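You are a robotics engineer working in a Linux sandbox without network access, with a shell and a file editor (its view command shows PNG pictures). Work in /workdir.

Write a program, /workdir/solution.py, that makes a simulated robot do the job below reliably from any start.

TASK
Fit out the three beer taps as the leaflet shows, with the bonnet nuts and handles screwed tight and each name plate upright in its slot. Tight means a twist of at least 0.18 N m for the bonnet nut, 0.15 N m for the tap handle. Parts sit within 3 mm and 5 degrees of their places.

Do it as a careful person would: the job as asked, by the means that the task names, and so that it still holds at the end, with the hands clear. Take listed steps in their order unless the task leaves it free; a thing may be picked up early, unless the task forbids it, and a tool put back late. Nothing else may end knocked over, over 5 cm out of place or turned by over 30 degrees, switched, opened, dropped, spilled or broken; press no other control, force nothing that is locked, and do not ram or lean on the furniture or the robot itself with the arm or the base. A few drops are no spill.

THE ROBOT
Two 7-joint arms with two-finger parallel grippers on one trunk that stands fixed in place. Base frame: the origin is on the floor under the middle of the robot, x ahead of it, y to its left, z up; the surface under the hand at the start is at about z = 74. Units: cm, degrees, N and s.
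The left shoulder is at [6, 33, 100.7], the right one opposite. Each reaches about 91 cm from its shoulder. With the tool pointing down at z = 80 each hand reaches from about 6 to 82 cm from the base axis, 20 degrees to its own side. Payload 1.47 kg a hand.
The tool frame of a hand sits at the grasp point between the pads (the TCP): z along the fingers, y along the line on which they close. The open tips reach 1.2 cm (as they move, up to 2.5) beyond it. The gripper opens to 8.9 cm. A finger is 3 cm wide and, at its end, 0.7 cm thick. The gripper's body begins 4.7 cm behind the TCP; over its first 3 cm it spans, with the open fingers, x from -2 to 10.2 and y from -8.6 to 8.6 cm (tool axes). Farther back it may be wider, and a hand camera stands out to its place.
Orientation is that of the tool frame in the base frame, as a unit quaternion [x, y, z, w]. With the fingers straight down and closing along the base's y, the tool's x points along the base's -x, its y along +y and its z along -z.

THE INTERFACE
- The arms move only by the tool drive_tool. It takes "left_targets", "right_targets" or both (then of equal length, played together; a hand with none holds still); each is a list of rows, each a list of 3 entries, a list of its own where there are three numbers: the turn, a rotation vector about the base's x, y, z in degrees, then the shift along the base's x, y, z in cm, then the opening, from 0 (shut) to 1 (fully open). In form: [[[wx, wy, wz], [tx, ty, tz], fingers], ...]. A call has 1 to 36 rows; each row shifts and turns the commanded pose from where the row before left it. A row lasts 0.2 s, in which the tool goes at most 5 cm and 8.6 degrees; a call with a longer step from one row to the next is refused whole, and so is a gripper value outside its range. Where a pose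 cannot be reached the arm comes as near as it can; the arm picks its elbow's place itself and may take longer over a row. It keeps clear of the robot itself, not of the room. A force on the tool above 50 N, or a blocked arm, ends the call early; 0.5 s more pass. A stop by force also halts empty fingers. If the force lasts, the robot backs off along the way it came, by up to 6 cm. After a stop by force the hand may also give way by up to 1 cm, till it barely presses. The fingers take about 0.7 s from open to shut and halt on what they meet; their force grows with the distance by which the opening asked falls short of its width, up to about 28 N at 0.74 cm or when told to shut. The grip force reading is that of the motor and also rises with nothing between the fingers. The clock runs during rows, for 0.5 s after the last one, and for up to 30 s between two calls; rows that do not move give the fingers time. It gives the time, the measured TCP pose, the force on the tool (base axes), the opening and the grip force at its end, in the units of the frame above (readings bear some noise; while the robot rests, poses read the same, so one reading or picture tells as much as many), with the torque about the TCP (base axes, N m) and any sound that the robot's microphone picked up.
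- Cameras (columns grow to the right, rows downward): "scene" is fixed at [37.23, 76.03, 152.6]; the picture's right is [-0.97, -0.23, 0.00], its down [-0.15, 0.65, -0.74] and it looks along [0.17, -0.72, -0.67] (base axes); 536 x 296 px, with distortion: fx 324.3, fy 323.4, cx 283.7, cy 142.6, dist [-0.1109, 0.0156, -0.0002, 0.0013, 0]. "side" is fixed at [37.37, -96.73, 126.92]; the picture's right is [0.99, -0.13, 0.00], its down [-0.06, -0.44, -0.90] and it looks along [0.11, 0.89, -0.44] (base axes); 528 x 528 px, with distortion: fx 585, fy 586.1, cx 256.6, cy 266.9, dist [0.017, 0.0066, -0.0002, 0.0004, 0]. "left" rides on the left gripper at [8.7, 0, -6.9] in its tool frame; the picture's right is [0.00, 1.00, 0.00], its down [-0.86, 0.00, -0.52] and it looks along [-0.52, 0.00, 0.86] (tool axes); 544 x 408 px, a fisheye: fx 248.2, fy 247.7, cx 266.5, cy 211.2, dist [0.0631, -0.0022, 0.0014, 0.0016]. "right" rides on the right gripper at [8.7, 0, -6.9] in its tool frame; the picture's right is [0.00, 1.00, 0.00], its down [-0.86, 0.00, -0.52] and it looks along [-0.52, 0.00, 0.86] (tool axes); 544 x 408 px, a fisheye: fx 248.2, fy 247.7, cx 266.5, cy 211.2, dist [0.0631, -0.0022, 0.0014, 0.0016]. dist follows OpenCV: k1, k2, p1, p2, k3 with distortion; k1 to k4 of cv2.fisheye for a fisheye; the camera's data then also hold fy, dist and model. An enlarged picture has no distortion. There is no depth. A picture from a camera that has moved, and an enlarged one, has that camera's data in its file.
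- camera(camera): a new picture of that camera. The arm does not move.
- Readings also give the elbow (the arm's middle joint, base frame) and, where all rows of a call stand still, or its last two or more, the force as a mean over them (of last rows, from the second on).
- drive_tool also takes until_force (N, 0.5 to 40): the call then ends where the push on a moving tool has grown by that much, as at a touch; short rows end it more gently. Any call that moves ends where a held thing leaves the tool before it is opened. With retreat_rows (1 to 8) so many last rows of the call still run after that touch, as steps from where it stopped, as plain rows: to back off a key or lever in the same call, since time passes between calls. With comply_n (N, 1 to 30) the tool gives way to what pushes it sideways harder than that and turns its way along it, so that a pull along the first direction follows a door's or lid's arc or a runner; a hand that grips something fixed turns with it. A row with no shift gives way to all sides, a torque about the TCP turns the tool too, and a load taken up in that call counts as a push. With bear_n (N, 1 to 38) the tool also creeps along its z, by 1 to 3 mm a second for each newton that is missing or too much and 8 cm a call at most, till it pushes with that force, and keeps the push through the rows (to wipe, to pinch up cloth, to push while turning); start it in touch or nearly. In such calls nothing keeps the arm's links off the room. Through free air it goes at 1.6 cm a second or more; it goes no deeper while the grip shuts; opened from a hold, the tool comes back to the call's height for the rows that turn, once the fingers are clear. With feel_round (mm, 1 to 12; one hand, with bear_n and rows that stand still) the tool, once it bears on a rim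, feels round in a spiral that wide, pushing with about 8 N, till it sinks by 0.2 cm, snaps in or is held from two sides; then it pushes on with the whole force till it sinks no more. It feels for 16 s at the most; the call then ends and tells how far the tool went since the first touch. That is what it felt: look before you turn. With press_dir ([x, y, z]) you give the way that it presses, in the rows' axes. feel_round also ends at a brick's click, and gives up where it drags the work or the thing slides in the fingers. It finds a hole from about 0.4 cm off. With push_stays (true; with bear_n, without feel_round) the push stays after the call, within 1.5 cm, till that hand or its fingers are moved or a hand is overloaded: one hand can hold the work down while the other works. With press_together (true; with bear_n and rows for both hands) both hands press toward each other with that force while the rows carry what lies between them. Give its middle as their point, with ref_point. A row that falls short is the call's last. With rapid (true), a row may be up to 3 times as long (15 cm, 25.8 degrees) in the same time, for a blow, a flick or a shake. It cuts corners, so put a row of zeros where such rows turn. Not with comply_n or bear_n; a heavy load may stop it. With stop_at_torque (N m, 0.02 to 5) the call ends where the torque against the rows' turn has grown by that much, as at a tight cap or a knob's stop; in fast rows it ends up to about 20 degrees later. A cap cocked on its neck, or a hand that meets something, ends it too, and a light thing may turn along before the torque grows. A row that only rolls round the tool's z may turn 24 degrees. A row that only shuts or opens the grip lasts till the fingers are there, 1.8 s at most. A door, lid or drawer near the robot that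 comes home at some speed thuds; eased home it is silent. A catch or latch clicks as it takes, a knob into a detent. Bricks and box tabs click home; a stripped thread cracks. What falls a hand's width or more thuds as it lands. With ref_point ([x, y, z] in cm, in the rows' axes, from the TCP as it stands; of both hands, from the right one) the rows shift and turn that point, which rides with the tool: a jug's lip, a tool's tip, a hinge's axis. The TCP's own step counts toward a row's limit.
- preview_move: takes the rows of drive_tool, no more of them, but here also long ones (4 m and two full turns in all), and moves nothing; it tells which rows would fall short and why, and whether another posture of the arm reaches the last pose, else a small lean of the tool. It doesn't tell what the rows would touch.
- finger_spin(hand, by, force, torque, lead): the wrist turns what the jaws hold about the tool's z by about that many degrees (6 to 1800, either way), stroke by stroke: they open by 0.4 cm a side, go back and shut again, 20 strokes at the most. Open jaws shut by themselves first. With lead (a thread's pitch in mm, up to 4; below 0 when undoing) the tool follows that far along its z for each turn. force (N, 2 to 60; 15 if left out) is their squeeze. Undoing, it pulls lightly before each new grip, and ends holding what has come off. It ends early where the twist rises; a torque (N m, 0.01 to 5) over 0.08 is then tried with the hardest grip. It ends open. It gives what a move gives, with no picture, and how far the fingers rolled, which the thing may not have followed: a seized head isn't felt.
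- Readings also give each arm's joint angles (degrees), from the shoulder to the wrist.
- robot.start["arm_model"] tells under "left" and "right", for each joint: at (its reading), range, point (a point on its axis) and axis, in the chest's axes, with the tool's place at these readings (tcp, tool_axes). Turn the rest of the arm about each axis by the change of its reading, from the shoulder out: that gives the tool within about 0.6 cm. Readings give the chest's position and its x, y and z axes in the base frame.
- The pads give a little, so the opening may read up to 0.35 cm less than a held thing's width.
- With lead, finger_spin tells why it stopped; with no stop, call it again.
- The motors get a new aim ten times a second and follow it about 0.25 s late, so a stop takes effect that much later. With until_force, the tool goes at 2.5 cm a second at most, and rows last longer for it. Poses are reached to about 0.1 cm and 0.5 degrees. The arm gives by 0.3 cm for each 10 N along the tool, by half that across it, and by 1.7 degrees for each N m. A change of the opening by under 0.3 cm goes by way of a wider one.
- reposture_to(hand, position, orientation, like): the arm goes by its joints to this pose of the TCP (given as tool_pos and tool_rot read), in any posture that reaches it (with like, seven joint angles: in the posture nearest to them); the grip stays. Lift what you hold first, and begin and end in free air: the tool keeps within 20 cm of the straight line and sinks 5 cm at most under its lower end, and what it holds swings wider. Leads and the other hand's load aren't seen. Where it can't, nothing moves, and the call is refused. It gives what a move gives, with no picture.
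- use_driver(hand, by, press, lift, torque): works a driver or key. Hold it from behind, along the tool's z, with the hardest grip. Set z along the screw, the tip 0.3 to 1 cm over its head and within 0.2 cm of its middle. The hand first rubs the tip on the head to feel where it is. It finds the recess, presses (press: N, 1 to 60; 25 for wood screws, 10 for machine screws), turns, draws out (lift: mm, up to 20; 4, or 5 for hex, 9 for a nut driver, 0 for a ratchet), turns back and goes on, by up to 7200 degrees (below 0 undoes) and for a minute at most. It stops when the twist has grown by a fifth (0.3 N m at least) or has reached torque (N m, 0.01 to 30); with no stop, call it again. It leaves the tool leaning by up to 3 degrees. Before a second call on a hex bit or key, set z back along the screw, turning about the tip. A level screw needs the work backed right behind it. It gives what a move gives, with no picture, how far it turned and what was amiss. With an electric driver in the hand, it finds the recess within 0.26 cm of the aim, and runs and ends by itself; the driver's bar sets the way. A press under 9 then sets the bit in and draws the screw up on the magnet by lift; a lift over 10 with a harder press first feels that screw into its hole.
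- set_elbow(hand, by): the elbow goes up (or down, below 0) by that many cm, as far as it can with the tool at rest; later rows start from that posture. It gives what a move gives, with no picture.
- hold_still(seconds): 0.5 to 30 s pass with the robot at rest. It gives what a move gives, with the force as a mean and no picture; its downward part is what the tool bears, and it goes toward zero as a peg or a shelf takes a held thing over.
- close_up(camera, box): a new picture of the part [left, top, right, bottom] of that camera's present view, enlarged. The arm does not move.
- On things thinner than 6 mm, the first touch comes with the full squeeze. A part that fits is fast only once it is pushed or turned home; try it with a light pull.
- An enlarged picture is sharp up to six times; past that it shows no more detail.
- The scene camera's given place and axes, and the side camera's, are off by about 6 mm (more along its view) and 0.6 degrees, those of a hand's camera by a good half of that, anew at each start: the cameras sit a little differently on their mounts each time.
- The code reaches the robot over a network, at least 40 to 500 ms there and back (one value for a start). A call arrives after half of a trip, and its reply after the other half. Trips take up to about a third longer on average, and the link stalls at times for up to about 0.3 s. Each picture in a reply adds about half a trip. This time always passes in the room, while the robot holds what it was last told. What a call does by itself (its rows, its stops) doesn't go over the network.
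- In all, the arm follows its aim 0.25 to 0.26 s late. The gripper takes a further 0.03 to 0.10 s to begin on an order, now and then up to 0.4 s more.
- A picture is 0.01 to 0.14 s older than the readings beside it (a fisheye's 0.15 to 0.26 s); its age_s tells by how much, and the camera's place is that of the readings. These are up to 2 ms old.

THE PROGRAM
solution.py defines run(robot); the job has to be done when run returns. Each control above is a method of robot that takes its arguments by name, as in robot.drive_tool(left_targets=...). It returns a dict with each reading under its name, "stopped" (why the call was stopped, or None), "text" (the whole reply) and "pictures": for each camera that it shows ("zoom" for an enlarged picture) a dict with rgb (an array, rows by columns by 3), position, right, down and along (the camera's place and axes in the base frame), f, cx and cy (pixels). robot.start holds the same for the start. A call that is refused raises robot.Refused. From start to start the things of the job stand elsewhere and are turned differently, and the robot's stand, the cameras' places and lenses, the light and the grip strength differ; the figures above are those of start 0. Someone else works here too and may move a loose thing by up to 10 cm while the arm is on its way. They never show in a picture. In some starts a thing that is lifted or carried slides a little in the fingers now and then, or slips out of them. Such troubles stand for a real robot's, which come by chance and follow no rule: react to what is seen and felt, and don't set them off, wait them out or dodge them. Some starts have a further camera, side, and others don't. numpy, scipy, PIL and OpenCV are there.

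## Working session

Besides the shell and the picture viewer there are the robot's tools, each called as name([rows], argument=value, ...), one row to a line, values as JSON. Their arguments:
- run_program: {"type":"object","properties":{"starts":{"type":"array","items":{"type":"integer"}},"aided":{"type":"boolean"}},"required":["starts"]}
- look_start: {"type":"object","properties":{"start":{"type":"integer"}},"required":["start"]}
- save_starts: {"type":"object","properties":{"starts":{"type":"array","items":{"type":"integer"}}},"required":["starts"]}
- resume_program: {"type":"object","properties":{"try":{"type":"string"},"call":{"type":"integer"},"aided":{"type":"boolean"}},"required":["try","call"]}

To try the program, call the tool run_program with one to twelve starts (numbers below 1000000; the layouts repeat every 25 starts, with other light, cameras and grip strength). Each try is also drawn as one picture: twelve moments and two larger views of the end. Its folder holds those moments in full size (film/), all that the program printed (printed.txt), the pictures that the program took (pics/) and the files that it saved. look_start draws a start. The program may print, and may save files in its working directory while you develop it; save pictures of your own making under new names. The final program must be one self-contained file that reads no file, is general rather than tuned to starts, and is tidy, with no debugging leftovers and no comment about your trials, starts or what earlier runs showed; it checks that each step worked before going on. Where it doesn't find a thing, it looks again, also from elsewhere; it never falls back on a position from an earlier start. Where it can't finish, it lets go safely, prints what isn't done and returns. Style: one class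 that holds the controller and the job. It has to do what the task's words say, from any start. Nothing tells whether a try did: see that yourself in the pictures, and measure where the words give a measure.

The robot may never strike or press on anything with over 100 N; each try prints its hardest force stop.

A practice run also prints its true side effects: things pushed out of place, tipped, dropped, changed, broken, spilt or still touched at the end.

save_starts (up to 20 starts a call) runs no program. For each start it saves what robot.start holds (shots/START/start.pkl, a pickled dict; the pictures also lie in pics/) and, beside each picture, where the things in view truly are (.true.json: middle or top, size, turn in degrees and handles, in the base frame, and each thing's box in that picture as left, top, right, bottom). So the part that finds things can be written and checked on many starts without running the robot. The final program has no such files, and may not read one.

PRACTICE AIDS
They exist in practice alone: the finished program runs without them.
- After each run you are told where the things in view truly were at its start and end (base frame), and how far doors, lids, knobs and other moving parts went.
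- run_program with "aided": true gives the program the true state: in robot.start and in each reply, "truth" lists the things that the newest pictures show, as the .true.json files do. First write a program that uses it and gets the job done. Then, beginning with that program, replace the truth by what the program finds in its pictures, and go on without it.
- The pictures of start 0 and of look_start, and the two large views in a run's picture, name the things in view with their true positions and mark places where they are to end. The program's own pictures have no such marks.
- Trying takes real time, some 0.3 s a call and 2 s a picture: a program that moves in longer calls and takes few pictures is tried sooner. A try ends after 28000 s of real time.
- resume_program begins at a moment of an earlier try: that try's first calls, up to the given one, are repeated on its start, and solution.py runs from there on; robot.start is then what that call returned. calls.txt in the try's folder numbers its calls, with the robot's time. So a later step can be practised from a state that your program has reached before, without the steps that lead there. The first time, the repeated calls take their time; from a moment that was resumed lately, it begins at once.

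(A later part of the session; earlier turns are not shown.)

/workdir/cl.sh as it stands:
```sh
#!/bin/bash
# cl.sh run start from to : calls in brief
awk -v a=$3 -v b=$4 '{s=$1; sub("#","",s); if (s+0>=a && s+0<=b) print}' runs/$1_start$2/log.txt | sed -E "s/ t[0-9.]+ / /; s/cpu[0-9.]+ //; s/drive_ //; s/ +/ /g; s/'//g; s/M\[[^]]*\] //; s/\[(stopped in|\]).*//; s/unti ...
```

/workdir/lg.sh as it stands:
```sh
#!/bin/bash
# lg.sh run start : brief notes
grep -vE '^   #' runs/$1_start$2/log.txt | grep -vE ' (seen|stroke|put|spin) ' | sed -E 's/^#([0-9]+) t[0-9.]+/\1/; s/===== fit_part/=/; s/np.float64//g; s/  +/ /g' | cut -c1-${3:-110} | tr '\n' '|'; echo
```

```bash
cd /workdir && sed -n 1620,1980p job.py
```

```text
    def slides(self, part):
        """For each direction in which a part can slide to a more open place: how open that is, and the shift."""
        cloud = self.part_cloud(part.kind, np.eye(4))
        shapes = self.obstacles(without=[part], skip=("boards",))
        ground, found = self.grounded(self.middle(part), part)[2], []
        for bearing in range(0, 360, 15):
            shifts = np.outer(np.arange(0, 16.1, 0.5), self.turn(Z * bearing)[:, 0])
            poses = [self.shifted(part.pose, shift) for shift in shifts]
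            gaps = self.clearances(cloud, poses, shapes)
            level = np.array([np.all(self.grounded(self.carry(pose, cloud[::5]), part)[:, 2] <= ground + 0.1) for pose in poses])
            free = np.cumprod((gaps > min(gaps[0] - 0.03, 0.3)) & level)
            room = self.room(part, poses)
            worth = free * (np.minimum(room, 0.85) - room[0] - np.arange(len(poses)) / 400)
            if worth.max() > 0.1:
                found.append((worth.max(), shifts[worth.argmax()]))
        return sorted(found, key=lambda slide: -slide[0])

    def drags(self, part):
        """Plans to draw a part into the open with the fingertips behind it or on it, the best first."""
        slides = self.slides(part)[:10] if self.is_low(part) else []
        shapes, options = self.obstacles(without=[part]), []
        on_top = self.clear_contacts(self.touches(part), shapes, 120) if slides else []
        for worth, shift in slides:
            contacts = on_top + self.clear_contacts(self.hooks(part, self.unit(shift)), shapes, 50)
            way = [lambda pose, share=share: self.shifted(pose, shift * share) for share in np.linspace(0, 1, 11)[1:]]
            gaps = self.gaps(self.hand_cloud(0)[::2], [pose for _, pose, _ in contacts], way, shapes) if contacts else []
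            options += [(cost - min(gap, onward, 0.8) - 1.5 * worth, pose, shift)
                        for (cost, pose, gap), onward in zip(contacts, gaps) if onward > 0.1]
        for _, pose, shift in sorted(options, key=lambda option: option[0]):
            for hand in sorted(HANDS, key=lambda hand: -SIDE[hand] * pose[1, 3]):
                if not self.has_failed(part, hand, pose) and all(
                        self.posture(hand, one) is not None for one in (pose, self.backed(pose, HOVER), self.shifted(pose, shift))):
                    yield Plan(hand, pose, shift)

    def drag(self, part):
        """Draw a part into the open with the fingertips. Returns whether there was a way to try that."""
        plan = self.hover(self.drags(part), 0.0)
        if plan is None:
            return False
        hand = plan.hand
        part.failed.append(plan)
        self.approach(hand, part, self.shifted(plan.pose, Z * 0.6))
        touching = self.creep(hand, self.shifted(plan.pose, -0.5 * Z), force=2.5, step=0.15)
        self.note("touch", touching, self.tool(hand)[:3, 3] - plan.pose[:3, 3], plan.shift, plan.pose[:3, 3] - self.middle(part), plan.pose[:3, 2])
        start = self.tool(hand)
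        pressure = {"bear_n": 7 if part.kind == "rail" else 4, "press_dir": [0, 0, -1]} if touching else {}
        self.follow(hand, self.line(start, self.shifted(start, plan.shift), step=0.3), until_force=12, **pressure)
        part.pose, part.inspected = self.shifted(part.pose, (self.tool(hand) - start)[:3, 3] * [1, 1, 0]), False
        self.creep(hand, self.shifted(self.tool(hand), 1.2 * Z - 0.4 * self.unit(plan.shift)), force=12)
        self.back_away(hand)
        self.locate(part)
        return True

    def rail_way(self, rail, side, stages):
        """Poses of the rail as it is drawn to one side with its trailing end on the table.

        A stage gives that end's x and y in the block's frame, the rail's turn and its slope."""
        local = np.linalg.inv(self.block) @ rail.pose
        flip = self.pose(axes=self.turn(Z * 180 * (local[1, 1] < 0)))
        local = local @ flip
        stages = np.array([[*self.carry(local, -side * BOXES["rail"] * Y)[:2], self.turn_of(local)[2], 0], *stages])
        states = np.vstack([np.linspace(a, b, int(np.abs(b - a).max() / 1.2) + 2)[1:] for a, b in zip(stages, stages[1:])])
        return [self.block @ self.pose([x, y, 0.05], self.turn(Z * yaw) @ self.turn(X * side * slope))
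                @ self.pose(side * BOXES["rail"] * Y) @ flip for x, y, yaw, slope in states]

    def withdrawals(self, rail):
        """Plans to draw the rail lengthwise from behind the spouts, by one end, and to lay it down in the open."""
        if rail.kind != "rail":
            return
        shapes, cloud = self.obstacles(without=[rail]), self.part_cloud("rail", np.eye(4))
        middle = self.carry(np.linalg.inv(self.block), rail.pose[:3, 3])
        ends = [(abs(by) / 2, np.array([0, by, KINDS["rail"].hold]), rail.pose[:3, 0]) for by in (14, -14, 15, -15, 16, -16)]
        for side in (1, -1):
            start, clear = middle[1] - side * BOXES["rail"][1], side * (max(TAPS.values()) + 2.5)
            legs = [[(CHANNEL, start, 0, first), (CHANNEL, clear, 0, last)] for first in range(9) for last in range(first, 23, 2)]
            ways = [self.rail_way(rail, side, leg) for leg in legs]
            gaps = [self.clearances(cloud[::2], way[3::2], shapes).min() for way in ways]
            leg, way = legs[np.argmax(gaps)], ways[np.argmax(gaps)]
            if max(gaps) < 0.15:
                continue
            grasps = [(cost, grasp) for cost, grasp in self.free_grasps(rail, shapes, ends)
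                      if side * (grasp[1, 3] - rail.pose[1, 3]) > 0]
            for _, grasp in sorted(grasps, key=lambda pair: pair[0])[:8]:
                hold = np.linalg.inv(rail.pose) @ grasp
                both = np.vstack([cloud[::2], self.carry(hold, self.hand_cloud(KINDS["rail"].width + SLACK)[::2])])
                if self.clearances(both, way[3::2], shapes).min() < 0.12:
                    continue
                for x, y, yaw, out in np.random.default_rng(0).uniform([-27, -28, -20, -27], [-15, 12, 20, -14], (200, 4)):
                    slope = leg[1][3]
                    whole = self.rail_way(rail, side, leg + [(out, clear, 0, slope), (x, side * y, yaw, slope), (x, side * y, yaw, 0)])
                    if self.room(rail, whole[-1:])[0] > 0.5 and self.clearances(both, whole[len(way) + 3::2], shapes).min() > 0.7:
                        for hand in HANDS[::side]:
                            if not self.has_failed(rail, hand, grasp) and all(self.posture(hand, pose @ hold) is not None for pose in whole[::5]):
                                yield Plan(hand, grasp, way=whole)
                        break

    def withdraw(self, rail):
        """Draw the rail from behind the spouts. Returns whether there was a way to try that."""
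        plan = self.seize(rail, lambda: self.withdrawals(rail))
        if plan is None:
            return False
        self.follow(plan.hand, [pose @ np.linalg.inv(rail.in_hand) for pose in plan.way], until_force=10)
        rail.pose = self.tool(plan.hand) @ rail.in_hand
        self.let_go(plan.hand)
        self.locate(rail)
        return True

    def is_low(self, part):
        return self.part_cloud(part.kind, part.pose)[:, 2].max() < TABLE + 4.5

    def move_aside(self, part, away_from=()):
        """Carry or draw a part into the open. Returns whether there was a way to try that."""
        self.locate(part)
        for place in self.open_places(part, away_from):
            hand = self.fetch(part, place)
            if hand is not None:
                self.set_aside(hand, place)
                return True
        return self.drag(part) or self.withdraw(part)

    def set_aside(self, hand, place):
        (self.put_on if place.seat else self.put_down)(hand, place)

    def way_out(self, part, gone):
        """A plan by which a part could be moved aside if the other parts named were gone, or None."""
        poses = [other.pose for other in gone]
        for other in gone:
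            other.pose = None
        transfers = (plan for place in self.open_places(part) for plan in self.transfers(part, place))
        plan = next(itertools.chain(transfers, self.drags(part), self.withdrawals(part)), None)
        for other, pose in zip(gone, poses):
            other.pose = pose
        return plan

    def free(self, part):
        """Move a part that cannot be taken to its seat, or else those that are in the way."""
        if self.move_aside(part):
            return
        others = [other for other in self.parts if other is not part and other.pose is not None and not other.fitted and other.kind != "plate"]
        cloud = self.part_cloud(part.kind, part.pose)
        gaps = [self.distances(cloud, self.placed(other.pose, self.part_shapes(other.kind)), 25.0).min() for other in others]
        blockers = [others[i] for i in np.argsort(gaps) if gaps[i] < 25]
        plan = self.way_out(part, blockers) if blockers else None
        if plan is None:
            raise self.Setback("there is no way to take the %s" % part.kind)
        for other in blockers[::-1]:
            rest = [one for one in blockers if one is not other]
            simpler = self.way_out(part, rest) if rest else None
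            if simpler is not None:
                blockers, plan = rest, simpler
        self.note("blockers", [(other.kind, (self.middle(other) - self.block[:3, 3]).round()) for other in blockers])
        swept = [shape for pose in (part.pose, *plan.way[::3]) for shape in self.placed(pose, self.part_shapes(part.kind))]
        for other in blockers:
            self.move_aside(other, away_from=swept)

    # ------------------------------------------------------------------ screwing

    def wrist_room(self, hand, angles=None):
        """How far the tool can roll back and forth about its z."""
        angles = self.joints(hand) if angles is None else angles
        tool, _, axes = self.forward(hand, angles)
        return np.sort((self.arm[hand].limits[6] * 0.92 - angles[6]) * np.sign(axes[6] @ tool[:3, 2]))

    def screw(self, part, entry):
        """Turn a nut or handle down its thread from the pose of entry, stroke by stroke, and tighten it."""
        kind, thread = KINDS[part.kind], THREADS[part.kind]
        top, stop = entry[:3, 3] + Z * thread.grip, 360 * thread.turns - 100
        hand = self.come_over(top, kind.width + SLACK)
        seated = False
        for _ in range(12):
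            self.take_hold(hand, part, top - Z * thread.pitch * min(part.turned / 360, thread.turns))
            if seated or part.turned > stop - 80:
                break
            self.follow(hand, [self.shifted(self.tool(hand), -0.15 * Z)], kind.width - 0.4)
            went, seated = self.roll(hand, min(self.wrist_room(hand)[1], stop - part.turned), stop_at_torque=0.12)
            part.turned += went
            self.note("stroke", round(part.turned), seated)
        tight = False
        for _ in range(5):
            if not tight:
                reply = self.call("finger_spin", hand=hand, by=360, force=15, torque=thread.tight + 0.1, lead=10 * thread.pitch)
                self.note("spin", reply["stopped"], reply["fingers rolled"], reply["strokes"])
                self.opening[hand] = max(reply[hand + "_opening"], kind.width + SLACK)
                tight = "torque asked" in (reply["stopped"] or "")
        self.tested(hand, part)
        self.back_away(hand)
        part.pose = self.shifted(entry, -Z * thread.pitch * thread.turns * (1.0 if tight else 0.5))
        self.confirm(part, hand)
        if not tight:
            raise self.Setback("the %s does not get tight" % part.kind)

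    def tested(self, hand, part):
        pass

    def come_over(self, place, opening):
        """Bring a hand that reaches a place from straight above to just over it, and return that hand."""
        poses = [self.pose(place + Z * 4, self.downward(yaw)) for yaw in range(0, 360, 20)]
        for spare, hand in itertools.product((2, 0), sorted(HANDS, key=self.is_parked)):
            if self.posture(hand, self.shifted(poses[9], X * spare)) is not None:
                self.make_way(hand)
                self.opening[hand] = opening
                poses.sort(key=lambda pose: -np.sum(pose[:3, :3] * self.tool(hand)[:3, :3]))
                self.travel_to_any(hand, (pose for pose in poses if self.posture(hand, pose, margin=15) is not None), down=4)
                return hand
        raise self.Setback("no hand reaches a tap from above")

    def sits(self, hand, part):
        """Whether an enlarged picture shows a part where it is taken to be."""
        view, edges = self.portrait(hand, part), self.edges_of(part.kind, 1.7 if part.kind == "plate" else -1)
        pose, share = self.fit([view], edges, lambda values: self.nudged(part.pose, values[:3], values[3:]),
                               [0.1, 0.1, 0.3, 1, 1, 0.3], (0.3, 0.2, 0.12, 0.08))
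        self.seen_at(view, part, pose, edges, share)
        return share > KINDS[part.kind].sure and np.linalg.norm(pose[:3, 3] - part.pose[:3, 3]) < 0.45

    def confirm(self, part, hand=None):
        """Check that a part is on its seat: with the hand that is there, and in doubt from a better place."""
        part.fitted = hand is not None and self.sits(hand, part)
        if not part.fitted:
            hand = self.face(part)
            part.fitted = hand is None or self.sits(hand, part)
        if not part.fitted:
            self.lose(part, self.middle(part))

    @staticmethod
    def lose(part, near):
        """Forget where a part is, but for the place round which to look for it."""
        part.pose, part.near, part.inspected, part.failed, part.turned = None, near, False, [], 0.0

    def take_hold(self, hand, part, place):
        """Open, roll the wrist back as far as it goes and centre the hand on the place."""
        self.opening[hand] = KINDS[part.kind].width + SLACK
        if self.reading[hand + "_opening"] < self.opening[hand] - 0.3:
            self.grip(hand, self.opening[hand])
        self.roll(hand, min(0, self.wrist_room(hand)[0]))
        axes = self.tool(hand)[:3, :3]
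        self.settle(hand, self.pose(place, self.turn(self.swing(axes[:, 2], -Z)) @ axes), 0.17)

    # ------------------------------------------------------------------ the job

    def choose_part(self, kind, tap):
        if kind in RINGS:
            loose = [part for part in self.parts if part.kind == kind and not part.fitted]
            return max(loose, key=lambda part: (not part.given_up, -FAR if part.pose is None else part.pose[1, 3]))
        return next(part for part in self.parts if part.kind == kind and part.colour in (tap, "oak"))

    def clear_the_way(self, behind):
        """Look after the turned parts behind the block's face, or those before it, the last needed first."""
        for part in sorted(self.parts, key=lambda part: -ORDER.index(part.kind)):
            if part.kind in PROFILES and part.pose is not None and behind == (self.middle(part)[0] > self.block[0, 3] - BLOCK[0]):
                self.attempt(self.keep_clear, part, tries=3)

    def keep_clear(self, part):
        """Move a part that would hinder the work at the levers, or be shut in by the rail and the plates."""
        levers = [self.rod(self.carry(self.block, LEVER + Y * y - 4 * Z), self.carry(self.block, LEVER + Y * y), 8) for y in TAPS.values()]
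        coming = [shape for kind, tap in self.steps() if kind in BOXES
                  for shape in self.placed(self.seat(kind, tap).poses[0], self.part_shapes(kind))]
        for shape in coming:
            shape.half = shape.half + 0.7
        gone = [other for other in self.parts if ORDER.index(other.kind) < ORDER.index(part.kind)]
        target = self.seat(part.kind, part.colour if part.colour in TAPS else "green")
        for _ in range(3):
            if part.pose is None:
                self.locate(part)
            hinders = self.distances(self.part_cloud(part.kind, part.pose), levers).min() < 0
            if not hinders and any(self.transfers(part, target, self.obstacles(without=[part, *gone]) + coming)):
                return
            self.note("free", part.kind, self.middle(part) - self.block[:3, 3])
            self.free(part)

    def fit_part(self, part, tap):
        """Put a part on its seat and, if it has a thread, screw it tight."""
        target = self.seat(part.kind, tap)
        if part.pose is None and part.near is not None and np.linalg.norm((part.near - target.poses[0][:3, 3])[:2]) < 3.5:
            part.pose = target.poses[0]
            self.confirm(part)
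        for _ in range(6):
            if not part.fitted:
                hand = self.fetch(part, target)
                if hand is None:
                    self.note("free", part.kind, self.middle(part) - self.block[:3, 3])
                    self.free(part)
                    continue
                self.put_on(hand, target)
                self.confirm(part, hand)
            if part.fitted and part.kind in THREADS:
                self.screw(part, target.poses[0])
            if part.fitted:
                return
        raise self.Setback("the %s could not be brought to its seat" % part.kind)

    def recover(self):
        """After a setback, get the hands empty and clear."""
        for hand, part in self.load.items():
            if self.holds(hand):
                self.creep(hand, self.shifted(self.tool(hand), Z * 4), force=12, step=1.0)
                for place in self.open_places(part):
                    if self.holds(hand) and self.can_place(hand, part, part.in_hand, place):
                        with contextlib.suppress(self.Setback):
                            self.set_aside(hand, place)
                            self.locate(part)
                    if self.load[hand] is None:
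                        break
                self.lower(hand)
            if self.load[hand] is not None:
                self.load[hand] = None
                self.lose(part, self.tool(hand)[:3, 3])
                self.back_away(hand)

    def lower(self, hand):
        """Bring what a hand still holds straight down until it rests on something, and open the fingers."""
        if self.holds(hand):
            self.creep(hand, self.shifted(self.tool(hand), Z * (TABLE - self.tool(hand)[2, 3])), force=3)
            self.grip(hand, self.load[hand].width + SLACK)

    def attempt(self, step, *arguments, tries=5):
        """Do a step, and do it again after a setback. Returns None, or what went wrong last."""
        for _ in range(tries):
            try:
                self.recover()
                step(*arguments)
                return None
            except Exception as setback:
                trouble = str(setback)
                self.note("SETBACK", trouble, setback)
        return trouble

    def steps(self):
        return [("rail", None)] + [("plate", tap) for tap in ("green", "blue", "red")] + [
            (kind, tap) for kind in ("washer", "nut", "collar", "handle") for tap in TAPS]

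    def work(self):
        """Go through the leaflet's steps, leave the hands empty and clear, and print what is not done."""
        trouble = self.attempt(self.survey, tries=3)
        if trouble:
            print("Nothing is fitted: %s." % trouble)
            return
        for part in self.parts:
            if part.pose is None:
                self.attempt(self.locate, part, tries=1)
        self.clear_the_way(behind=True)
        undone = {}
        for kind, tap in self.steps():
            needed = [("rail", None)] if kind == "plate" else [(other, tap) for other in RINGS]
            if any(step in undone for step in needed):
                trouble = "the part under it is missing"
            else:
                part = self.choose_part(kind, tap)
                trouble = self.attempt(self.fit_part, part, tap)
                part.given_up = bool(trouble)
            if trouble:
                undone[kind, tap] = trouble
            if kind == "rail":
                self.clear_the_way(behind=False)
        for hand in HANDS:
            self.attempt(self.park, hand, tries=3)
        for (kind, tap), trouble in undone.items():
            print("Not done: the %s%s (%s)." % (kind, " of the %s tap" % tap if tap else "", trouble))


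def run(robot):
    TapFitter(robot).work()
```

```bash
cd /workdir && ./lg.sh 028 65 130 | cut -c1-2500; echo; ./cl.sh 028 65 10 60 200 | cut -c1-200
```

```text
38 free handle [ 8.74 24. 1.24]|62 = rail None|77 = plate green|93 = plate blue|108 = plate red|122 = washer red|137 = washer green|152 = washer blue|166 = nut red|220 = nut green|273 = nut blue|325 = collar red|342 = collar green|357 = collar blue|373 = handle red|414 = handle green|456 = handle blue|490 SETBACK the handle did not go home|535 SETBACK the handle did not go home|585 SETBACK the handle did not go home|635 SETBACK the handle did not go home|664 REFUSED reposture_to reposture_to was refused: it found no way there; nothing moved|665 REFUSED reposture_to reposture_to was refused: it found no way there; nothing moved|666 REFUSED reposture_to reposture_to was refused: it found no way there; nothing moved|667 REFUSED reposture_to reposture_to was refused: it found no way there; nothing moved|668 REFUSED reposture_to reposture_to was refused: it found no way there; nothing moved|669 REFUSED reposture_to reposture_to was refused: it found no way there; nothing moved|671 REFUSED reposture_to reposture_to was refused: it found no way there; nothing moved|672 REFUSED reposture_to reposture_to was refused: it found no way there; nothing moved|673 REFUSED reposture_to reposture_to was refused: it found no way there; nothing moved|674 REFUSED reposture_to reposture_to was refused: it found no way there; nothing moved|675 REFUSED reposture_to reposture_to was refused: it found no way there; nothing moved|676 REFUSED reposture_to reposture_to was refused: it found no way there; nothing moved|678 REFUSED reposture_to reposture_to was refused: it found no way there; nothing moved|679 REFUSED reposture_to reposture_to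 was refused: it found no way there; nothing moved|680 REFUSED reposture_to reposture_to was refused: it found no way there; nothing moved|681 REFUSED reposture_to reposture_to was refused: it found no way there; nothing moved|682 REFUSED reposture_to reposture_to was refused: it found no way there; nothing moved|683 REFUSED reposture_to reposture_to was refused: it found no way there; nothing moved|685 REFUSED reposture_to reposture_to was refused: it found no way there; nothing moved|686 REFUSED reposture_to reposture_to was refused: it found no way there; nothing moved|687 REFUSED reposture_to reposture_to was refused: it found no way there; nothing moved|688 REFUSED reposture_to reposture_to was refused: it found no way there; nothing moved|689 REFUSED reposture_to reposture_to was refused: it found no way there; nothing moved|690 REFUSED repos

 #11 l rows11 rel[ 34.01 51.95 105.93] z[-0. -0. -1.] op8.87 F[0.9, 0.1, 0.4] j[ 12 -35 -34 127 -19 84 -105] 
 #12 r rows29 rel[ 36.3 -46.74 103.12] z[ 0.27 0.32 -0.91] op8.85 F[0.1, 0.3, -0.8] j[ 20 -50 -46 139 -12 70 -74] 
 #14 r rows10 rel[ 65.88 -41.94 105.55] z[ 0.32 -0. -0.95] op8.85 F[0.3, 0.0, -0.3] j[ 29 14 -44 95 16 57 -18] 
 #16 r rows9 rel[ 67.9 -14.99 105.83] z[ 0.24 0.12 -0.96] op8.85 F[1.3, -0.5, -0.5] j[ 39 24 -32 79 18 66 -14] 
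 #18 r rows15 rel[ 42.19 -15.75 103.96] z[-0.04 0.31 -0.95] op8.85 F[-0.6, 0.9, 0.4] j[ 49 -22 -28 126 8 68 -102] 
 #20 r rows7 rel[-14.41 -9.2 21.42] z[ 0.47 0.38 -0.8 ] op8.85 F[-0.4, 0.6, 0.2] j[ 58 -4 -23 141 12 6 -117] 
 #23 r rows19 rel[-4.83 -5.13 27.39] z[ 0.21 0.02 -0.98] op8.85 F[-0.4, -0.3, 0.4] j[ 57 26 -29 82 8 65 20] 
 #26 r rows15 rel[ -8.11 -13.7 26.07] z[ 0.29 0.28 -0.92] op8.85 F[-1.1, 0.3, 0.7] j[ 64 3 -40 117 15 40 106] 
 #29 r rows14 rel[-30.52 -57.98 31.94] z[ 0. 0.01 -1. ] op8.85 F[1.2, 0.8, 0.1] j[ 34 -47 -46 125 -32 91 89] 
 #30 l rows12 rel[-14.42 9.33 21.42] z[ 0.48 -0.37 -0.8 ] op8.87 F[0.5, 0.6, -0.6] j[ 60 -19 -41 151 3 9 -124] 
 #33 l rows19 rel[-4.83 5.06 27.31] z[ 0.22 -0.02 -0.98] op8.87 F[-0.4, -0.3, -0.4] j[ 44 12 -23 100 0 58 13] 
 #36 l rows15 rel[-8.1 13.77 26.02] z[ 0.29 -0.28 -0.92] op8.87 F[-0.2, 0.7, 0.7] j[ 39 -5 -27 124 15 42 93] 
#38 free handle [ 8.74 24. 1.24]
 #39 l rows24 rel[-1.49 25.97 6.65] z[ 0.81 -0.13 -0.57] op8.87 F[-1.1, -0.6, 0.5] j[ 137 -46 -134 138 7 -46 -52] 
 #42 l rows14 rel[ 1.06 27.02 9.67] z[ 0.59 -0.37 -0.71] op8.87 F[-0.3, -0.3, -0.7] j[ 125 -38 -122 124 48 -2 0] 
#44 seen handle 0.97 moved [-0.49 0.55 -0. ] [ 0.3 0.07 -8.4 ] true None
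#44 seen handle 0.97 moved [-0.49 0.55 -0. ] [ 0.3 0.07 -8.4 ] true None
 #45 l rows9 rel[-18.63 26.96 33.94] z[ 0.59 -0.37 -0.71] op8.87 F[-0.6, 0.0, 1.3] j[ 16 -44 -23 150 18 36 45] 
 #46 repost l rows0 rel[-18.6 26.94 33.92] z[ 0. -0. -1.] op8.87 F[0.3, -0.9, -0.6] j[ 0 -15 0 114 0 81 62] 
 #47 l rows11 rel[ 8.61 23.94 9.72] z[ 0.01 -0. -1. ] op3.89 F[-0.6, 0.4, -0.9] j[-1 49 5 67 -4 64 -4] 
#48 seen handle 0.96 moved [-0.09 0.02 -0.05] [ 0.19 1.21 -0.07] true None
 #49 l rows3 rel[ 8.42 23.73 9.69] z[-0.01 0. -1. ] op3.89 F[0.3, 0.0, -1.3] j[ 0 49 5 66 -4 65 -4] 
#50 seen handle 0.97 moved [ 0.03 0.02 -0.07] [-0.01 -0.1 -0.02] true None
 #51 l rows6 {uf: 6} rel[ 8.42 23.8 7.05] z[ 0. -0. -1.] op3.89 F[-1.3, -0.3, -0.1] j[ 0 50 5 69 -4 61 -4] 
 #52 l rows8 {uf: 6} rel[ 8.51 23.85 3.18] z[ 0. -0. -1.] op3.89 F[0.7, -0.1, -0.2] j[ 0 53 5 70 -5 57 -4] 
 #53 l rows1 {uf: 6} rel[ 8.48 23.8 2.76] z[-0. -0. -1.] op3.89 F[0.3, 0.3, -0.4] j[ 0 54 5 69 -4 57 -4] 
 #54 l rows1 {uf: 6} rel[ 8.56 23.8 2.61] z[-0. 0.01 -1. ] op3.89 F[-1.0, 0.2, 0.5] j[ 0 54 4 69 -5 57 -3] 
 #55 l rows1 rel[ 8.55 23.79 2.6 ] z[-0. 0.01 -1. ] op2.43 F[-0.1, -1.1, 0.0] j[ 0 54 4 69 -5 57 -3] 
 #56 l rows4 {uf: 12} rel[ 8.53 23.83 6.59] z[-0. 0.01 -1. ] op2.43 F[-1.0, -0.4, -1.3] j[ 0 51 5 68 -5 61 -3] 
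 #57 l rows28 rel[-17.37 -21.14 6.02] z[-0.02 -0.01 -1. ] op2.43 F[0.4, 0.2, -0.5] j[ 25 48 33 83 -27 58 -86] 
#58 seen handle held 0.96 moved [ 0.05 -0.04 0.11] [-1.34 0.05 -0.62] true None
 #59 l rows1 {uf: 6} rel[-17.41 -21.19 5.87] z[-0.01 0. -1. ] op2.43 F[0.2, -0.7, -0.8] j[ 26 48 32 82 -28 58 -85] 
 #60 l rows13 {uf: 3} rel[-17.39 -21.24 2.6 ] z[-0. -0.01 -1. ] op2.43 F[-0.1, -0.2, 0.6] j[ 27 51 31 83 -29 54 -84] SR 13 : the force on the tool changed by as much as was asked; the commanded pose n
```

```bash
cd /workdir && ./cl.sh 028 65 440 545 200; ls runs/028_start65 | head -30; cat replay.py; cat zm.py
```

```text
 #440 r rows1 rel[-7.9 0.01 19.94] z[-0. -0. -1.] op3.9 F[-0.4, 0.7, 0.1] j[ 29 37 13 70 -8 74 144] 
 #441 r rows14 rel[-7.98 0.07 19.97] z[-0.01 -0.01 -1. ] op3.9 F[-0.9, -0.5, 0.9] j[ 2 53 64 68 -46 85 -144] 
 #442 r rows1 rel[-7.91 0.02 19.89] z[-0.01 -0.01 -1. ] op2.75 F[-1.0, 0.7, 2.3] j[ 2 53 64 68 -45 85 -144] 
 #443 r rows14 {stop_at_torque: 0.12} rel[-7.91 -0. 19.68] z[-0.01 -0. -1. ] op2.75 F[-0.5, 0.2, 0.9] j[ 28 37 14 70 -9 74 144] 
#443 stroke 914 False
 #444 r rows1 rel[-7.85 0.02 19.79] z[-0.01 -0. -1. ] op3.92 F[-0.2, -0.5, 0.6] j[ 28 37 14 70 -9 74 144] 
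 #445 r rows14 rel[-7.89 0.03 19.77] z[-0.01 -0. -1. ] op3.92 F[-0.1, 0.8, 0.6] j[ 3 53 63 68 -45 84 -144] 
 #446 r rows1 rel[-7.88 0.04 19.77] z[-0.01 -0. -1. ] op2.73 F[-0.1, 0.5, 2.4] j[ 3 52 63 68 -45 84 -144] 
 #447 r rows14 {stop_at_torque: 0.12} rel[-7.89 0.03 19.54] z[-0.01 -0.01 -1. ] op2.73 F[-0.2, 1.3, -2.1] j[ 29 37 13 71 -8 74 144] 
#447 stroke 1219 False
 #448 r rows1 rel[-7.88 0.05 19.63] z[-0.01 -0.01 -1. ] op3.9 F[0.6, -0.5, 0.0] j[ 29 37 13 70 -8 74 144] 
 #449 r rows14 rel[-7.92 0.08 19.6 ] z[-0.01 -0.01 -1. ] op3.9 F[-1.1, 0.7, 0.6] j[ 3 52 63 68 -45 84 -144] 
 #450 r rows1 rel[-7.87 0.03 19.59] z[-0.01 -0.01 -1. ] op2.74 F[0.0, -0.2, 2.5] j[ 3 52 63 68 -45 84 -144] 
 #451 r rows7 {stop_at_torque: 0.12} rel[-7.92 0.01 19.48] z[-0.01 -0. -1. ] op2.74 F[0.3, 0.6, 0.9] j[ 13 42 39 70 -26 77 5] 
#451 stroke 1376 False
 #452 r rows1 rel[-7.93 -0. 19.47] z[ 0. 0. -1.] op3.91 F[-0.3, 0.4, 0.0] j[ 12 42 39 71 -26 76 5] 
 #453 r rows8 rel[-7.86 -0.06 19.47] z[ 0. 0. -1.] op3.91 F[-0.1, 0.3, 0.5] j[ 1 53 65 70 -47 84 -152] 
 #454 finger r rows0 {by: 360, force: 15, torque: 0.25, lead: 1.55} rel[-7.9 0.02 19.38] z[ 0. -0.01 -1. ] op4.09 F[0.4, -0.1, -0.1] j[ 5 48 56 70 -39 80 -122] the twist at the wrist rose to the torqu
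#454 spin the twist at the wrist rose to the torque asked for 88.0 3
 #455 r rows4 rel[-7.83 0.01 24.41] z[ 0. -0. -1.] op4.09 F[0.6, -0.7, 0.2] j[ 8 47 56 62 -37 87 -124] 
#456 seen handle 0.97 moved [ 0.12 -0.01 0.08] [-0.09 0.12 0. ] true None
#456 ===== fit_part handle blue
 #457 r rows36 rel[-27.19 -49.68 30.93] z[ 0. 0. -1.] op4.09 F[-1.2, 0.0, -0.1] j[-66 -37 35 129 21 83 63] 
 #458 r rows8 rel[-30.5 -57.96 32.01] z[ 0. 0. -1.] op4.09 F[-0.4, -1.3, 0.0] j[-83 -36 36 126 20 84 95] 
 #459 l rows33 rel[-24.91 -25.63 8.08] z[ 0.61 0.36 -0.71] op3.91 F[0.3, 0.0, -0.6] j[ 69 48 4 78 -49 74 -55] 
#460 seen handle 0.74 moved [-0.18 -0.11 -0.09] [ 0.01 -0.02 0.06] true None
 #461 l rows6 {uf: 6} rel[-23.41 -24.66 6.13] z[ 0.62 0.35 -0.7 ] op3.91 F[0.0, -0.1, -0.9] j[ 68 49 3 80 -50 71 -54] 
 #462 l rows8 {uf: 6} rel[-21.04 -23.33 3.31] z[ 0.61 0.35 -0.71] op3.91 F[-0.1, -0.1, -0.2] j[ 65 51 2 81 -52 67 -54] 
 #463 l rows1 {uf: 6} rel[-20.78 -23.19 3.11] z[ 0.61 0.35 -0.71] op3.91 F[0.4, -0.1, -0.6] j[ 65 51 2 81 -52 66 -53] 
 #464 l rows1 {uf: 6} rel[-20.85 -23.11 2.99] z[ 0.61 0.35 -0.71] op3.91 F[-1.0, 0.8, 0.6] j[ 65 51 2 81 -52 66 -53] 
 #465 l rows1 {uf: 6} rel[-20.73 -23.05 3.01] z[ 0.61 0.35 -0.71] op3.91 F[0.1, -0.1, -0.3] j[ 65 51 2 81 -52 66 -53] 
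 #466 l rows1 rel[-20.7 -23.14 2.96] z[ 0.62 0.35 -0.7 ] op2.72 F[0.0, -0.5, 0.3] j[ 65 51 2 81 -52 66 -53] 
 #467 l rows4 {uf: 12} rel[-20.73 -23.1 6.87] z[ 0.62 0.35 -0.7 ] op2.72 F[0.2, 0.2, -0.8] j[ 65 47 2 82 -51 69 -56] 
 #468 l rows22 rel[-6.76 -8.94 23.39] z[-0.48 -0.46 -0.75] op2.72 F[0.2, -1.1, -0.9] j[ 12 52 18 48 24 97 -110] 
#469 seen handle held 0.73 moved [ 2.15 0.16 -0.24] [ -0.56 -15.07 9.68] true None
 #470 l rows6 rel[-7.09 -8.58 23.57] z[-0.45 -0.67 -0.59] op2.72 F[0.0, -0.2, -0.2] j[ 7 43 16 68 41 87 -100] 
#471 seen handle held 0.76 moved [ 0.08 -0.03 -0.06] [-0.32 -0.66 0.93] true None
 #472 l rows12 {uf: 4} rel[-6.96 -8.64 20.19] z[-0.45 -0.67 -0.59] op2.72 F[0.2, -1.0, 0.1] j[ 7 45 16 70 40 84 -102] 
#472 put handle [ 0.05 -0.01 -0.64]
 #473 l rows7 {uf: 15} rel[-6.98 -8.58 23.57] z[-0.45 -0.67 -0.59] op2.72 F[-0.3, -0.2, -0.6] j[ 7 44 17 67 40 87 -99] 
 #474 l rows3 rel[-6.93 -8.66 23.6 ] z[-0.47 -0.65 -0.59] op2.72 F[0.1, -1.5, 0.3] j[ 7 45 17 64 39 89 -98] 
#475 seen handle held 0.75 moved [-0.09 -1.5 0.29] [-10.24 1.5 6.28] true None
 #476 l rows4 rel[-6.91 -8.93 23.79] z[-0.52 -0.49 -0.7 ] op2.72 F[-0.7, 0.4, 0.2] j[ 13 54 15 44 30 101 -91] 
#477 seen handle held 0.76 moved [ 0.01 -0.03 0.01] [-0.33 0.08 0.18] true None
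 #478 l rows1 {uf: 6} rel[-7.01 -8.75 23.72] z[-0.51 -0.48 -0.71] op2.72 F[0.4, -0.4, -0.8] j[ 13 53 15 46 29 100 -92] 
 #479 l rows12 {uf: 4} rel[-7. -8.78 20.15] z[-0.51 -0.48 -0.71] op2.72 F[-0.1, -0.4, -1.5] j[ 13 53 15 52 29 95 -95] 
#479 put handle [-0.06 0.12 -0.75]
 #480 l rows8 {uf: 15} rel[-7. -8.8 23.69] z[-0.52 -0.48 -0.71] op2.72 F[0.2, -0.2, -0.5] j[ 13 54 15 45 29 100 -91] 
 #481 l rows3 rel[-6.96 -8.87 23.73] z[-0.52 -0.48 -0.71] op2.72 F[-0.6, 0.4, -0.5] j[ 13 54 15 44 29 101 -91] 
#482 seen handle held 0.74 moved [ 0.06 -0.01 -0.12] [-0.25 -0.58 0.69] true None
 #483 l rows1 {uf: 6} rel[-7.01 -9.02 23.81] z[-0.52 -0.48 -0.71] op2.72 F[0.9, 0.3, -0.6] j[ 13 54 16 44 29 101 -91] 
 #484 l rows12 {uf: 4} rel[-6.98 -9.16 20.34] z[-0.52 -0.48 -0.7 ] op2.72 F[0.6, 0.2, -0.1] j[ 13 55 15 48 29 97 -93] 
#484 put handle [-0.07 -0.23 -0.67]
 #485 l rows7 {uf: 15} rel[-7.01 -9.17 23.76] z[-0.52 -0.48 -0.7 ] op2.72 F[-0.5, -0.5, -0.5] j[ 14 56 16 42 28 102 -90] 
 #486 l rows4 rel[-7.15 -8.66 23.81] z[-0.39 -0.59 -0.7 ] op2.72 F[-0.1, 0.2, 0.0] j[ 10 39 15 70 35 84 -87] 
#487 seen handle held 0.80 moved [-0.03 0.03 0.09] [ 0.33 0.38 -0.48] true None
 #488 l rows1 {uf: 6} rel[-7.1 -8.74 23.81] z[-0.38 -0.59 -0.71] op2.72 F[0.4, 0.5, 0.3] j[ 10 39 15 70 35 83 -88] 
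 #489 l rows12 {uf: 4} rel[-7.09 -8.73 20.26] z[-0.39 -0.59 -0.71] op2.72 F[-0.2, 0.0, -0.3] j[ 10 40 15 73 35 79 -90] 
#489 put handle [ 0.14 -0.04 -0.66]
 #490 l rows7 {uf: 15} rel[-7.06 -8.77 23.65] z[-0.38 -0.6 -0.71] op2.72 F[0.2, 0.1, -1.2] j[ 11 39 13 70 36 83 -89] 
#490 SETBACK the handle did not go home
 #491 l rows4 {uf: 12} rel[-7.09 -8.75 27.66] z[-0.38 -0.6 -0.71] op2.72 F[0.2, -0.3, -0.3] j[ 11 38 13 66 36 87 -85] 
 #492 l rows20 rel[-26.9 -10.93 6.22] z[ 0.57 0.33 -0.76] op2.72 F[0.8, -0.2, -0.4] j[ 46 26 20 118 -60 61 -22] 
#493 seen handle held 0.79 moved [-0.03 0.38 0.68] [ 4.28 -3.01 1.88] true None
 #494 l rows3 rel[-26.8 -11.18 6.22] z[ 0.52 0.29 -0.8 ] op2.72 F[0.2, -0.2, -1.1] j[ 44 25 21 119 -58 58 -28] 
#495 seen handle held 0.79 moved [-0.04 0.08 0.05] [0.95 0.19 0.74] true None
 #496 l rows1 {uf: 6} rel[-26.82 -11.07 6.12] z[ 0.52 0.29 -0.81] op2.72 F[0.0, -0.1, -1.6] j[ 43 24 21 120 -58 57 -28] 
 #497 l rows12 {uf: 3} rel[-26.88 -11.12 3.21] z[ 0.52 0.29 -0.81] op2.72 F[0.7, 0.4, 0.6] j[ 44 29 20 119 -61 55 -24] SR 12 : the force on the tool changed by as much as was asked; the commanded pose
 #498 l rows1 rel[-26.86 -11.14 3.26] z[ 0.52 0.29 -0.81] op3.89 F[0.6, -0.9, 1.1] j[ 44 28 20 119 -61 55 -24] 
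 #499 l rows4 rel[-29.44 -12.57 7.24] z[ 0.52 0.29 -0.81] op3.89 F[0.0, -0.9, 0.4] j[ 45 24 23 119 -55 60 -27] 
 #500 l rows13 rel[-19.95 -1.56 10.17] z[-0.27 -0.52 -0.81] op3.89 F[0.4, -0.7, 0.1] j[-10 19 35 124 34 49 -89] 
 #503 l rows7 rel[-27.54 -3.49 10.7 ] z[ 0.37 -0.36 -0.86] op3.89 F[-0.3, 0.3, 0.7] j[ 4 -2 53 154 60 -6 -88] 
#505 seen handle 0.98 moved [-1.43 1.08 -0.2 ] [22.69 16.46 11.44] true None
#505 seen handle 0.98 moved [-1.43 1.08 -0.2 ] [22.69 16.46 11.44] true None
 #506 l rows13 rel[-30.45 -14.95 7.97] z[ 0.52 0.48 -0.71] op3.89 F[0.6, -0.2, 0.5] j[ 44 39 36 101 -59 86 -32] 
#507 seen handle 0.77 moved [ 0.04 -0.05 0.07] [-0.24 0.24 -0.09] true None
 #508 l rows5 {uf: 6} rel[-29.02 -13.8 6.23] z[ 0.51 0.49 -0.71] op3.89 F[0.2, 0.0, -1.3] j[ 42 40 35 102 -60 84 -32] 
 #509 l rows8 {uf: 6} rel[-26.92 -11.78 3.44] z[ 0.52 0.48 -0.7 ] op3.89 F[-0.3, -0.2, -0.1] j[ 40 41 32 106 -63 79 -31] 
 #510 l rows1 {uf: 6} rel[-26.71 -11.67 3.17] z[ 0.51 0.49 -0.71] op3.89 F[0.9, 0.5, 0.0] j[ 40 41 32 105 -63 79 -31] 
 #511 l rows1 {uf: 6} rel[-26.77 -11.54 3.04] z[ 0.52 0.48 -0.71] op3.89 F[0.5, 0.9, -0.2] j[ 40 41 32 106 -64 78 -31] 
 #512 l rows1 rel[-26.76 -11.54 3.05] z[ 0.52 0.48 -0.71] op2.81 F[0.5, -0.6, 1.0] j[ 40 41 32 106 -64 78 -31] 
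 #513 l rows4 {uf: 12} rel[-26.73 -11.54 7.07] z[ 0.52 0.48 -0.71] op2.81 F[-1.2, -0.6, -0.7] j[ 38 36 34 106 -60 80 -34] 
 #514 l rows21 rel[-6.81 -8.98 23.45] z[-0.47 -0.47 -0.75] op2.81 F[0.7, -0.1, -0.6] j[ 2 55 42 52 7 92 -102] 
#515 seen handle held 0.69 moved [ 1.99 0.24 -0.19] [ 0.16 -14.26 8.88] true None
 #516 l rows6 rel[-7.08 -8.46 23.51] z[-0.42 -0.68 -0.6 ] op2.81 F[0.6, -0.3, -0.3] j[-10 47 45 74 22 77 -92] 
#517 seen handle held 0.75 moved [-0. -0.03 0. ] [-0.2 0.05 0.08] true None
 #518 l rows12 {uf: 4} rel[-7.07 -8.49 20.09] z[-0.42 -0.68 -0.6 ] op2.81 F[-0.6, 0.0, 0.0] j[-10 49 44 76 22 74 -94] 
#518 put handle [-0.02 0.03 -0.65]
 #519 l rows7 {uf: 15} rel[-7.1 -8.48 23.51] z[-0.42 -0.68 -0.6 ] op2.81 F[0.1, -1.0, 0.1] j[-10 47 45 73 22 77 -91] 
 #520 l rows3 rel[-7.09 -8.49 23.52] z[-0.42 -0.68 -0.6 ] op2.81 F[0.0, 0.5, -0.7] j[-10 47 45 73 22 77 -91] 
#521 seen handle held 0.77 moved [ 0.01 -0.01 0.01] [-0.15 -0.17 0.27] true None
 #522 l rows1 {uf: 6} rel[-6.98 -8.41 23.56] z[-0.42 -0.67 -0.61] op2.81 F[-1.2, -0.4, -1.3] j[-10 47 44 73 22 77 -91] 
 #523 l rows1 {uf: 6} rel[-7.16 -8.4 23.54] z[-0.42 -0.68 -0.6 ] op2.81 F[0.3, 0.6, -0.7] j[-10 47 45 73 22 77 -91] 
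 #524 l rows12 {uf: 4} rel[-7.14 -8.4 20.02] z[-0.42 -0.68 -0.6 ] op2.81 F[0.6, -0.2, -0.2] j[-10 49 44 76 22 74 -94] 
#524 put handle [-0.1 0.13 -0.71]
 #525 l rows8 {uf: 15} rel[-7.16 -8.4 23.57] z[-0.42 -0.68 -0.6 ] op2.81 F[-0.3, -0.3, 0.0] j[-10 47 45 74 22 77 -91] 
 #526 l rows3 rel[-7.03 -8.51 23.55] z[-0.42 -0.67 -0.61] op2.81 F[-0.4, 0.5, 0.1] j[-10 48 44 72 21 78 -91] 
#527 seen handle held 0.77 moved [0.01 0. 0.01] [-0.01 0.01 -0. ] true None
 #528 l rows1 {uf: 6} rel[-7.1 -8.64 23.51] z[-0.43 -0.67 -0.6 ] op2.81 F[0.0, 0.3, -0.5] j[-10 48 44 72 22 78 -91] 
 #529 l rows12 {uf: 4} rel[-7.08 -8.68 20.02] z[-0.43 -0.68 -0.6 ] op2.81 F[0.1, -0.7, -0.4] j[-10 50 44 75 21 74 -94] 
#529 put handle [-0.04 -0.14 -0.7 ]
 #530 l rows8 {uf: 15} rel[-7.1 -8.69 23.56] z[-0.43 -0.68 -0.6 ] op2.81 F[0.0, -0.3, 0.6] j[-10 48 45 72 22 78 -91] 
 #531 l rows3 rel[-7.03 -8.54 23.5 ] z[-0.42 -0.68 -0.61] op2.81 F[-0.2, -0.2, 0.4] j[-10 47 45 73 22 77 -91] 
#532 seen handle held 0.80 moved [ 0.03 -0.06 -0.01] [-0.27 -0.3 0.48] true None
 #533 l rows1 {uf: 6} rel[-6.92 -8.48 23.53] z[-0.42 -0.68 -0.61] op2.81 F[-1.1, 0.4, -1.0] j[-10 48 44 72 22 78 -91] 
 #534 l rows12 {uf: 4} rel[-6.84 -8.47 20.04] z[-0.42 -0.67 -0.61] op2.81 F[-0.3, 0.5, -0.2] j[ -9 50 44 74 21 75 -92] 
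#534 put handle [ 0.19 0.05 -0.7 ]
 #535 l rows7 {uf: 15} rel[-6.77 -8.49 23.56] z[-0.42 -0.67 -0.61] op2.81 F[-0.5, 0.0, -0.3] j[ -9 48 44 71 21 78 -90] 
#535 SETBACK the handle did not go home
 #536 l rows4 {uf: 12} rel[-6.82 -8.51 27.62] z[-0.42 -0.67 -0.61] op2.81 F[0.5, 0.3, -0.7] j[ -9 46 45 67 22 82 -87] 
 #537 l rows20 rel[-26.62 -4.94 6.24] z[ 0.48 0.27 -0.84] op2.81 F[1.0, 0.3, -0.7] j[ 3 26 58 130 -69 62 -30] 
#538 seen handle held 0.72 moved [ 0.12 -0.41 -0.5 ] [-4.96 1.55 -2.27] true None
 #539 l rows3 rel[-26.71 -5.07 6.29] z[ 0.53 0.3 -0.79] op2.81 F[0.1, 0.6, -0.2] j[ 7 27 56 129 -72 65 -23] 
#540 seen handle held 0.75 moved [-0.71 1.2 1.02] [13.72 0.63 9.39] true None
 #541 l rows4 rel[-26.55 -4.97 6.47] z[ 0.43 0.25 -0.87] op2.81 F[0.6, 0.1, -0.6] j[ -2 27 61 130 -67 60 -41] 
#542 seen handle held 0.77 moved [ 0.39 -1.22 -1.03] [-14.74 1.2 -7.08] true None
 #543 l rows4 {uf: 6} rel[-26.64 -5.22 6.25] z[ 0.47 0.38 -0.8 ] op2.81 F[-0.6, 0.5, -0.3] j[ 9 31 55 124 -68 72 -31] 
 #544 l rows12 {uf: 3} rel[-26.57 -5.25 3.12] z[ 0.47 0.38 -0.8 ] op2.73 F[0.6, 0.4, 0.8] j[ 12 35 52 124 -72 71 -27] SR 12 : the force on the tool changed by as much as was asked; the commanded pose 
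 #545 l rows1 rel[-26.59 -5.24 3.12] z[ 0.47 0.38 -0.8 ] op3.85 F[0.4, -0.3, 0.3] j[ 12 35 52 124 -72 71 -27] 
calls.txt
ck108.pkl
ck122.pkl
ck137.pkl
ck152.pkl
ck166.pkl
ck220.pkl
ck273.pkl
ck325.pkl
ck342.pkl
ck357.pkl
ck373.pkl
ck414.pkl
ck456.pkl
ck62.pkl
ck77.pkl
ck93.pkl
film
film.png
log.pkl
log.txt
ov
pics
printed.txt
solution.py
# replay logged pictures with the calibration of the run
import glob,re
from devjob import *
import types
class R:
    class Refused(Exception): pass
def load(run):
    L=pickle.load(open(run+'/log.pkl','rb')); r=R(); r.start=L['start']; j=TapFitter(r)
    cks=sorted((int(re.findall(r'ck(\d+)',f)[0]),f) for f in glob.glob(run+'/ck*.pkl'))
    def at(n):
        f=[f for k,f in cks if k<=n][-1]; j.__dict__.update(pickle.load(open(f,'rb'))); j.hand_clouds={}
    j.at=at
    return j,L['log']
def view_of(j,e):
    j.reading=e['reading']; return j.picture(e['hand'],e['data'])
def true_centre(j,kind,pose,truth):
    c=j.carry(pose,Z*j.height(kind)/2); ts=[np.array(t['centre']) for t in truth if t.get('name')==NAME[kind] and 'centre' in t]
    return min(ts,key=lambda t:np.linalg.norm(t-c)) if ts else c+9
def draw(j,v,pose,edges,im=None,col=(0,255,0)):
    im=v.rgb[...,::-1].copy() if im is None else im
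    for u in j.visible_edges(v,pose,edges)[1]: cv2.circle(im,tuple(int(x) for x in u*16),10,col,-1,cv2.LINE_AA,4)
    return im
# zm.py out cols size run n... : raw logged pictures, brightened
import sys,pickle,cv2,numpy as np
out,cols,size=sys.argv[1],int(sys.argv[2]),int(sys.argv[3]); ims=[]; L=None
for a in sys.argv[4:]:
    if '_' in a: run=a; L={e['n']:e for e in pickle.load(open(f'runs/{a}/log.pkl','rb'))['log']}; continue
    if int(a) not in L: continue
    im=L[int(a)]['data']['rgb'][...,::-1]; k=size/max(im.shape[:2]); im=cv2.resize(im,None,fx=k,fy=k,interpolation=cv2.INTER_AREA)
    im=(255*(im/255)**.8).astype(np.uint8); im=cv2.copyMakeBorder(im,0,size-im.shape[0],0,size-im.shape[1],0)
    cv2.putText(im,f'{run[4:]} {a}',(3,14),0,.45,(0,255,255),1); ims.append(im)
while len(ims)%cols: ims.append(np.zeros_like(ims[0]))
cv2.imwrite(out,np.vstack([np.hstack(ims[i:i+cols]) for i in range(0,len(ims),cols)]))
```

```bash
cd /workdir && ls runs/028_start65/ov | grep -E '^0?(46[09]|47[157]|487|493|515|517)' ; cat mont.py; cat devjob.py
```

```text
0460_handle.jpg
0469_handle.jpg
0471_handle.jpg
0475_handle.jpg
0477_handle.jpg
0487_handle.jpg
0493_handle.jpg
0515_handle.jpg
0517_handle.jpg
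import sys,cv2,numpy as np
# mont.py out cols size files...
out,cols,size=sys.argv[1],int(sys.argv[2]),int(sys.argv[3]); ims=[]
for f in sys.argv[4:]:
    im=cv2.imread(f)
    if im is None: continue
    k=size/max(im.shape[:2]); im=cv2.resize(im,None,fx=k,fy=k,interpolation=cv2.INTER_AREA if k<1 else cv2.INTER_CUBIC)
    cv2.putText(im,f.split('/')[-1][:-4],(3,14),0,.45,(0,255,255),1); ims.append(im)
H=max(i.shape[0] for i in ims); ims=[cv2.copyMakeBorder(i,0,H-i.shape[0],0,size-i.shape[1],0) for i in ims]
while len(ims)%cols: ims.append(np.zeros_like(ims[0]))
cv2.imwrite(out,np.vstack([np.hstack(ims[i:i+cols]) for i in range(0,len(ims),cols)]))
import sys,time,pickle,os,traceback; sys.path.insert(0,'/workdir')
from job import *
np.set_printoptions(suppress=True,precision=2,linewidth=220)
NAME={'rail':'slotted oak rail','plate':'name plate','handle':'tap handle','washer':'ball washer','nut':'bonnet nut','collar':'lever collar'}
class Dev(TapFitter):
    cap=1500; limit=7000
    def __init__(s,robot,resume=None):
        s.robot=robot
        if resume:
            s.__dict__.update(pickle.load(open(resume,'rb'))); s.reading=robot.start; s.hand_clouds={}
        else:
            s.n=0; s.truth={}; s.views=[]; TapFitter.__init__(s,robot)
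        s.t0=time.time(); s.out=open('log.txt','w'); s.views=[]; os.makedirs('ov',exist_ok=True); s.cpu=time.process_time()
    def call(s,name,**a):
        cpu=time.process_time()-s.cpu
        s.n+=1
        if s.n>s.cap or time.time()-s.t0>s.limit: raise KeyboardInterrupt('cap')
        try: r=TapFitter.call(s,name,**a)
        except Exception as e:
            s.note('REFUSED',name,e); raise
        s.cpu=time.process_time()
        if r.get('truth'): s.truth=r['truth']
        if r.get('pictures') and name in('camera','close_up') and a['camera'] in HANDS:
            s.last_pic=dict(n=s.n,hand=a['camera'],data=list(r['pictures'].values())[0],reading={k:v for k,v in s.reading.items() if k not in('pictures','arm_model','truth')})
            s.views.append(s.last_pic)
        h='left' if 'left_targets' in a else 'right' if 'right_targets' in a else a.get('hand')
        if h and 'left_tool_pos' in r:
            o={k:v for k,v in a.items() if not k.endswith('targets') and k not in('position','orientation','like','hand')}
            T=s.tool(h); rel=T[:3,3]-(s.block[:3,3] if s.block is not None else 0)
            print(f"   #{s.n} t{r['clock']} cpu{cpu:.1f} {name[:6]} {h[0]} rows{len(a.get(h+'_targets',[]))} {o} rel{rel} z{T[:3,2]} op{r[h+'_opening']} F{r[h+'_force']} M{r[h+'_wrist_torque']} j{np.round(r[h+'_joint angles']).astype(int)} {r['stopped'] or ''} {s.msg()}",file=s.out,flush=True)
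        return r
    def msg(s): return [l for l in s.reading['text'].split('\n') if not l.startswith(('left_','right_','chest','clock','left joints','right joints','truth'))]
    def note(s,*w):
        if w[0]=='SETBACK': w=w[:2] if isinstance(w[2],s.Setback) else ('SETBACK BUG',traceback.format_exc())
        print(f'#{s.n} t{s.reading["clock"]}',*w,file=s.out,flush=True)
    def true_error(s,part,pose):
        c=s.middle(part,pose); ts=[np.array(t['centre'])-c for t in (s.truth or []) if t.get('name')==NAME[part.kind] and 'centre' in t]
        return min(ts,key=np.linalg.norm) if ts else None
    def seen_at(s,v,part,pose,edges,share):
        im=cv2.resize(v.rgb[...,::-1],None,fx=1,fy=1)
        for u in s.visible_edges(v,pose,edges)[1]: cv2.circle(im,tuple(int(x) for x in u*16),12,(0,255,0),-1,cv2.LINE_AA,4)
        cv2.putText(im,f'{s.n} {part.kind} {share:.2f}',(5,20),0,.6,(0,0,255),2)
        cv2.imwrite(f'ov/{s.n:04d}_{part.kind}.jpg',im)
        held=any(part is p for p in s.load.values()); old=v.tool@part.in_hand if held else part.pose
        s.last_pic.update(kind=part.kind,held=held,old=old,pose=pose,truth=s.truth)
        s.note('seen',part.kind,'held' if held else '',f'{share:.2f}','moved',pose[:3,3]-old[:3,3],s.turn_of(pose@np.linalg.inv(old)),'true',s.true_error(part,pose))
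    def checkpoint(s,tag):
        pickle.dump({k:v for k,v in s.__dict__.items() if k not in('robot','out','views','reading','hand_clouds','last_pic')},open(f'ck{s.n}.pkl','wb'))
        s.note('=====',tag)
    def attempt(s,step,*a,**k):
        if step.__name__ in('fit_part',): s.checkpoint(f'{step.__name__} '+' '.join(str(getattr(x,'kind',x)) for x in a))
        return TapFitter.attempt(s,step,*a,**k)
    def save(s):
        pickle.dump(dict(start=s.robot.start,log=s.views),open('log.pkl','wb'))
def go(robot,resume=None,body=None):
    j=Dev(robot,resume)
    try: body(j) if body else j.work()
    except BaseException as e:
        j.note(traceback.format_exc()); print('ERR',j.n,repr(e)[:200])
    j.save()
```

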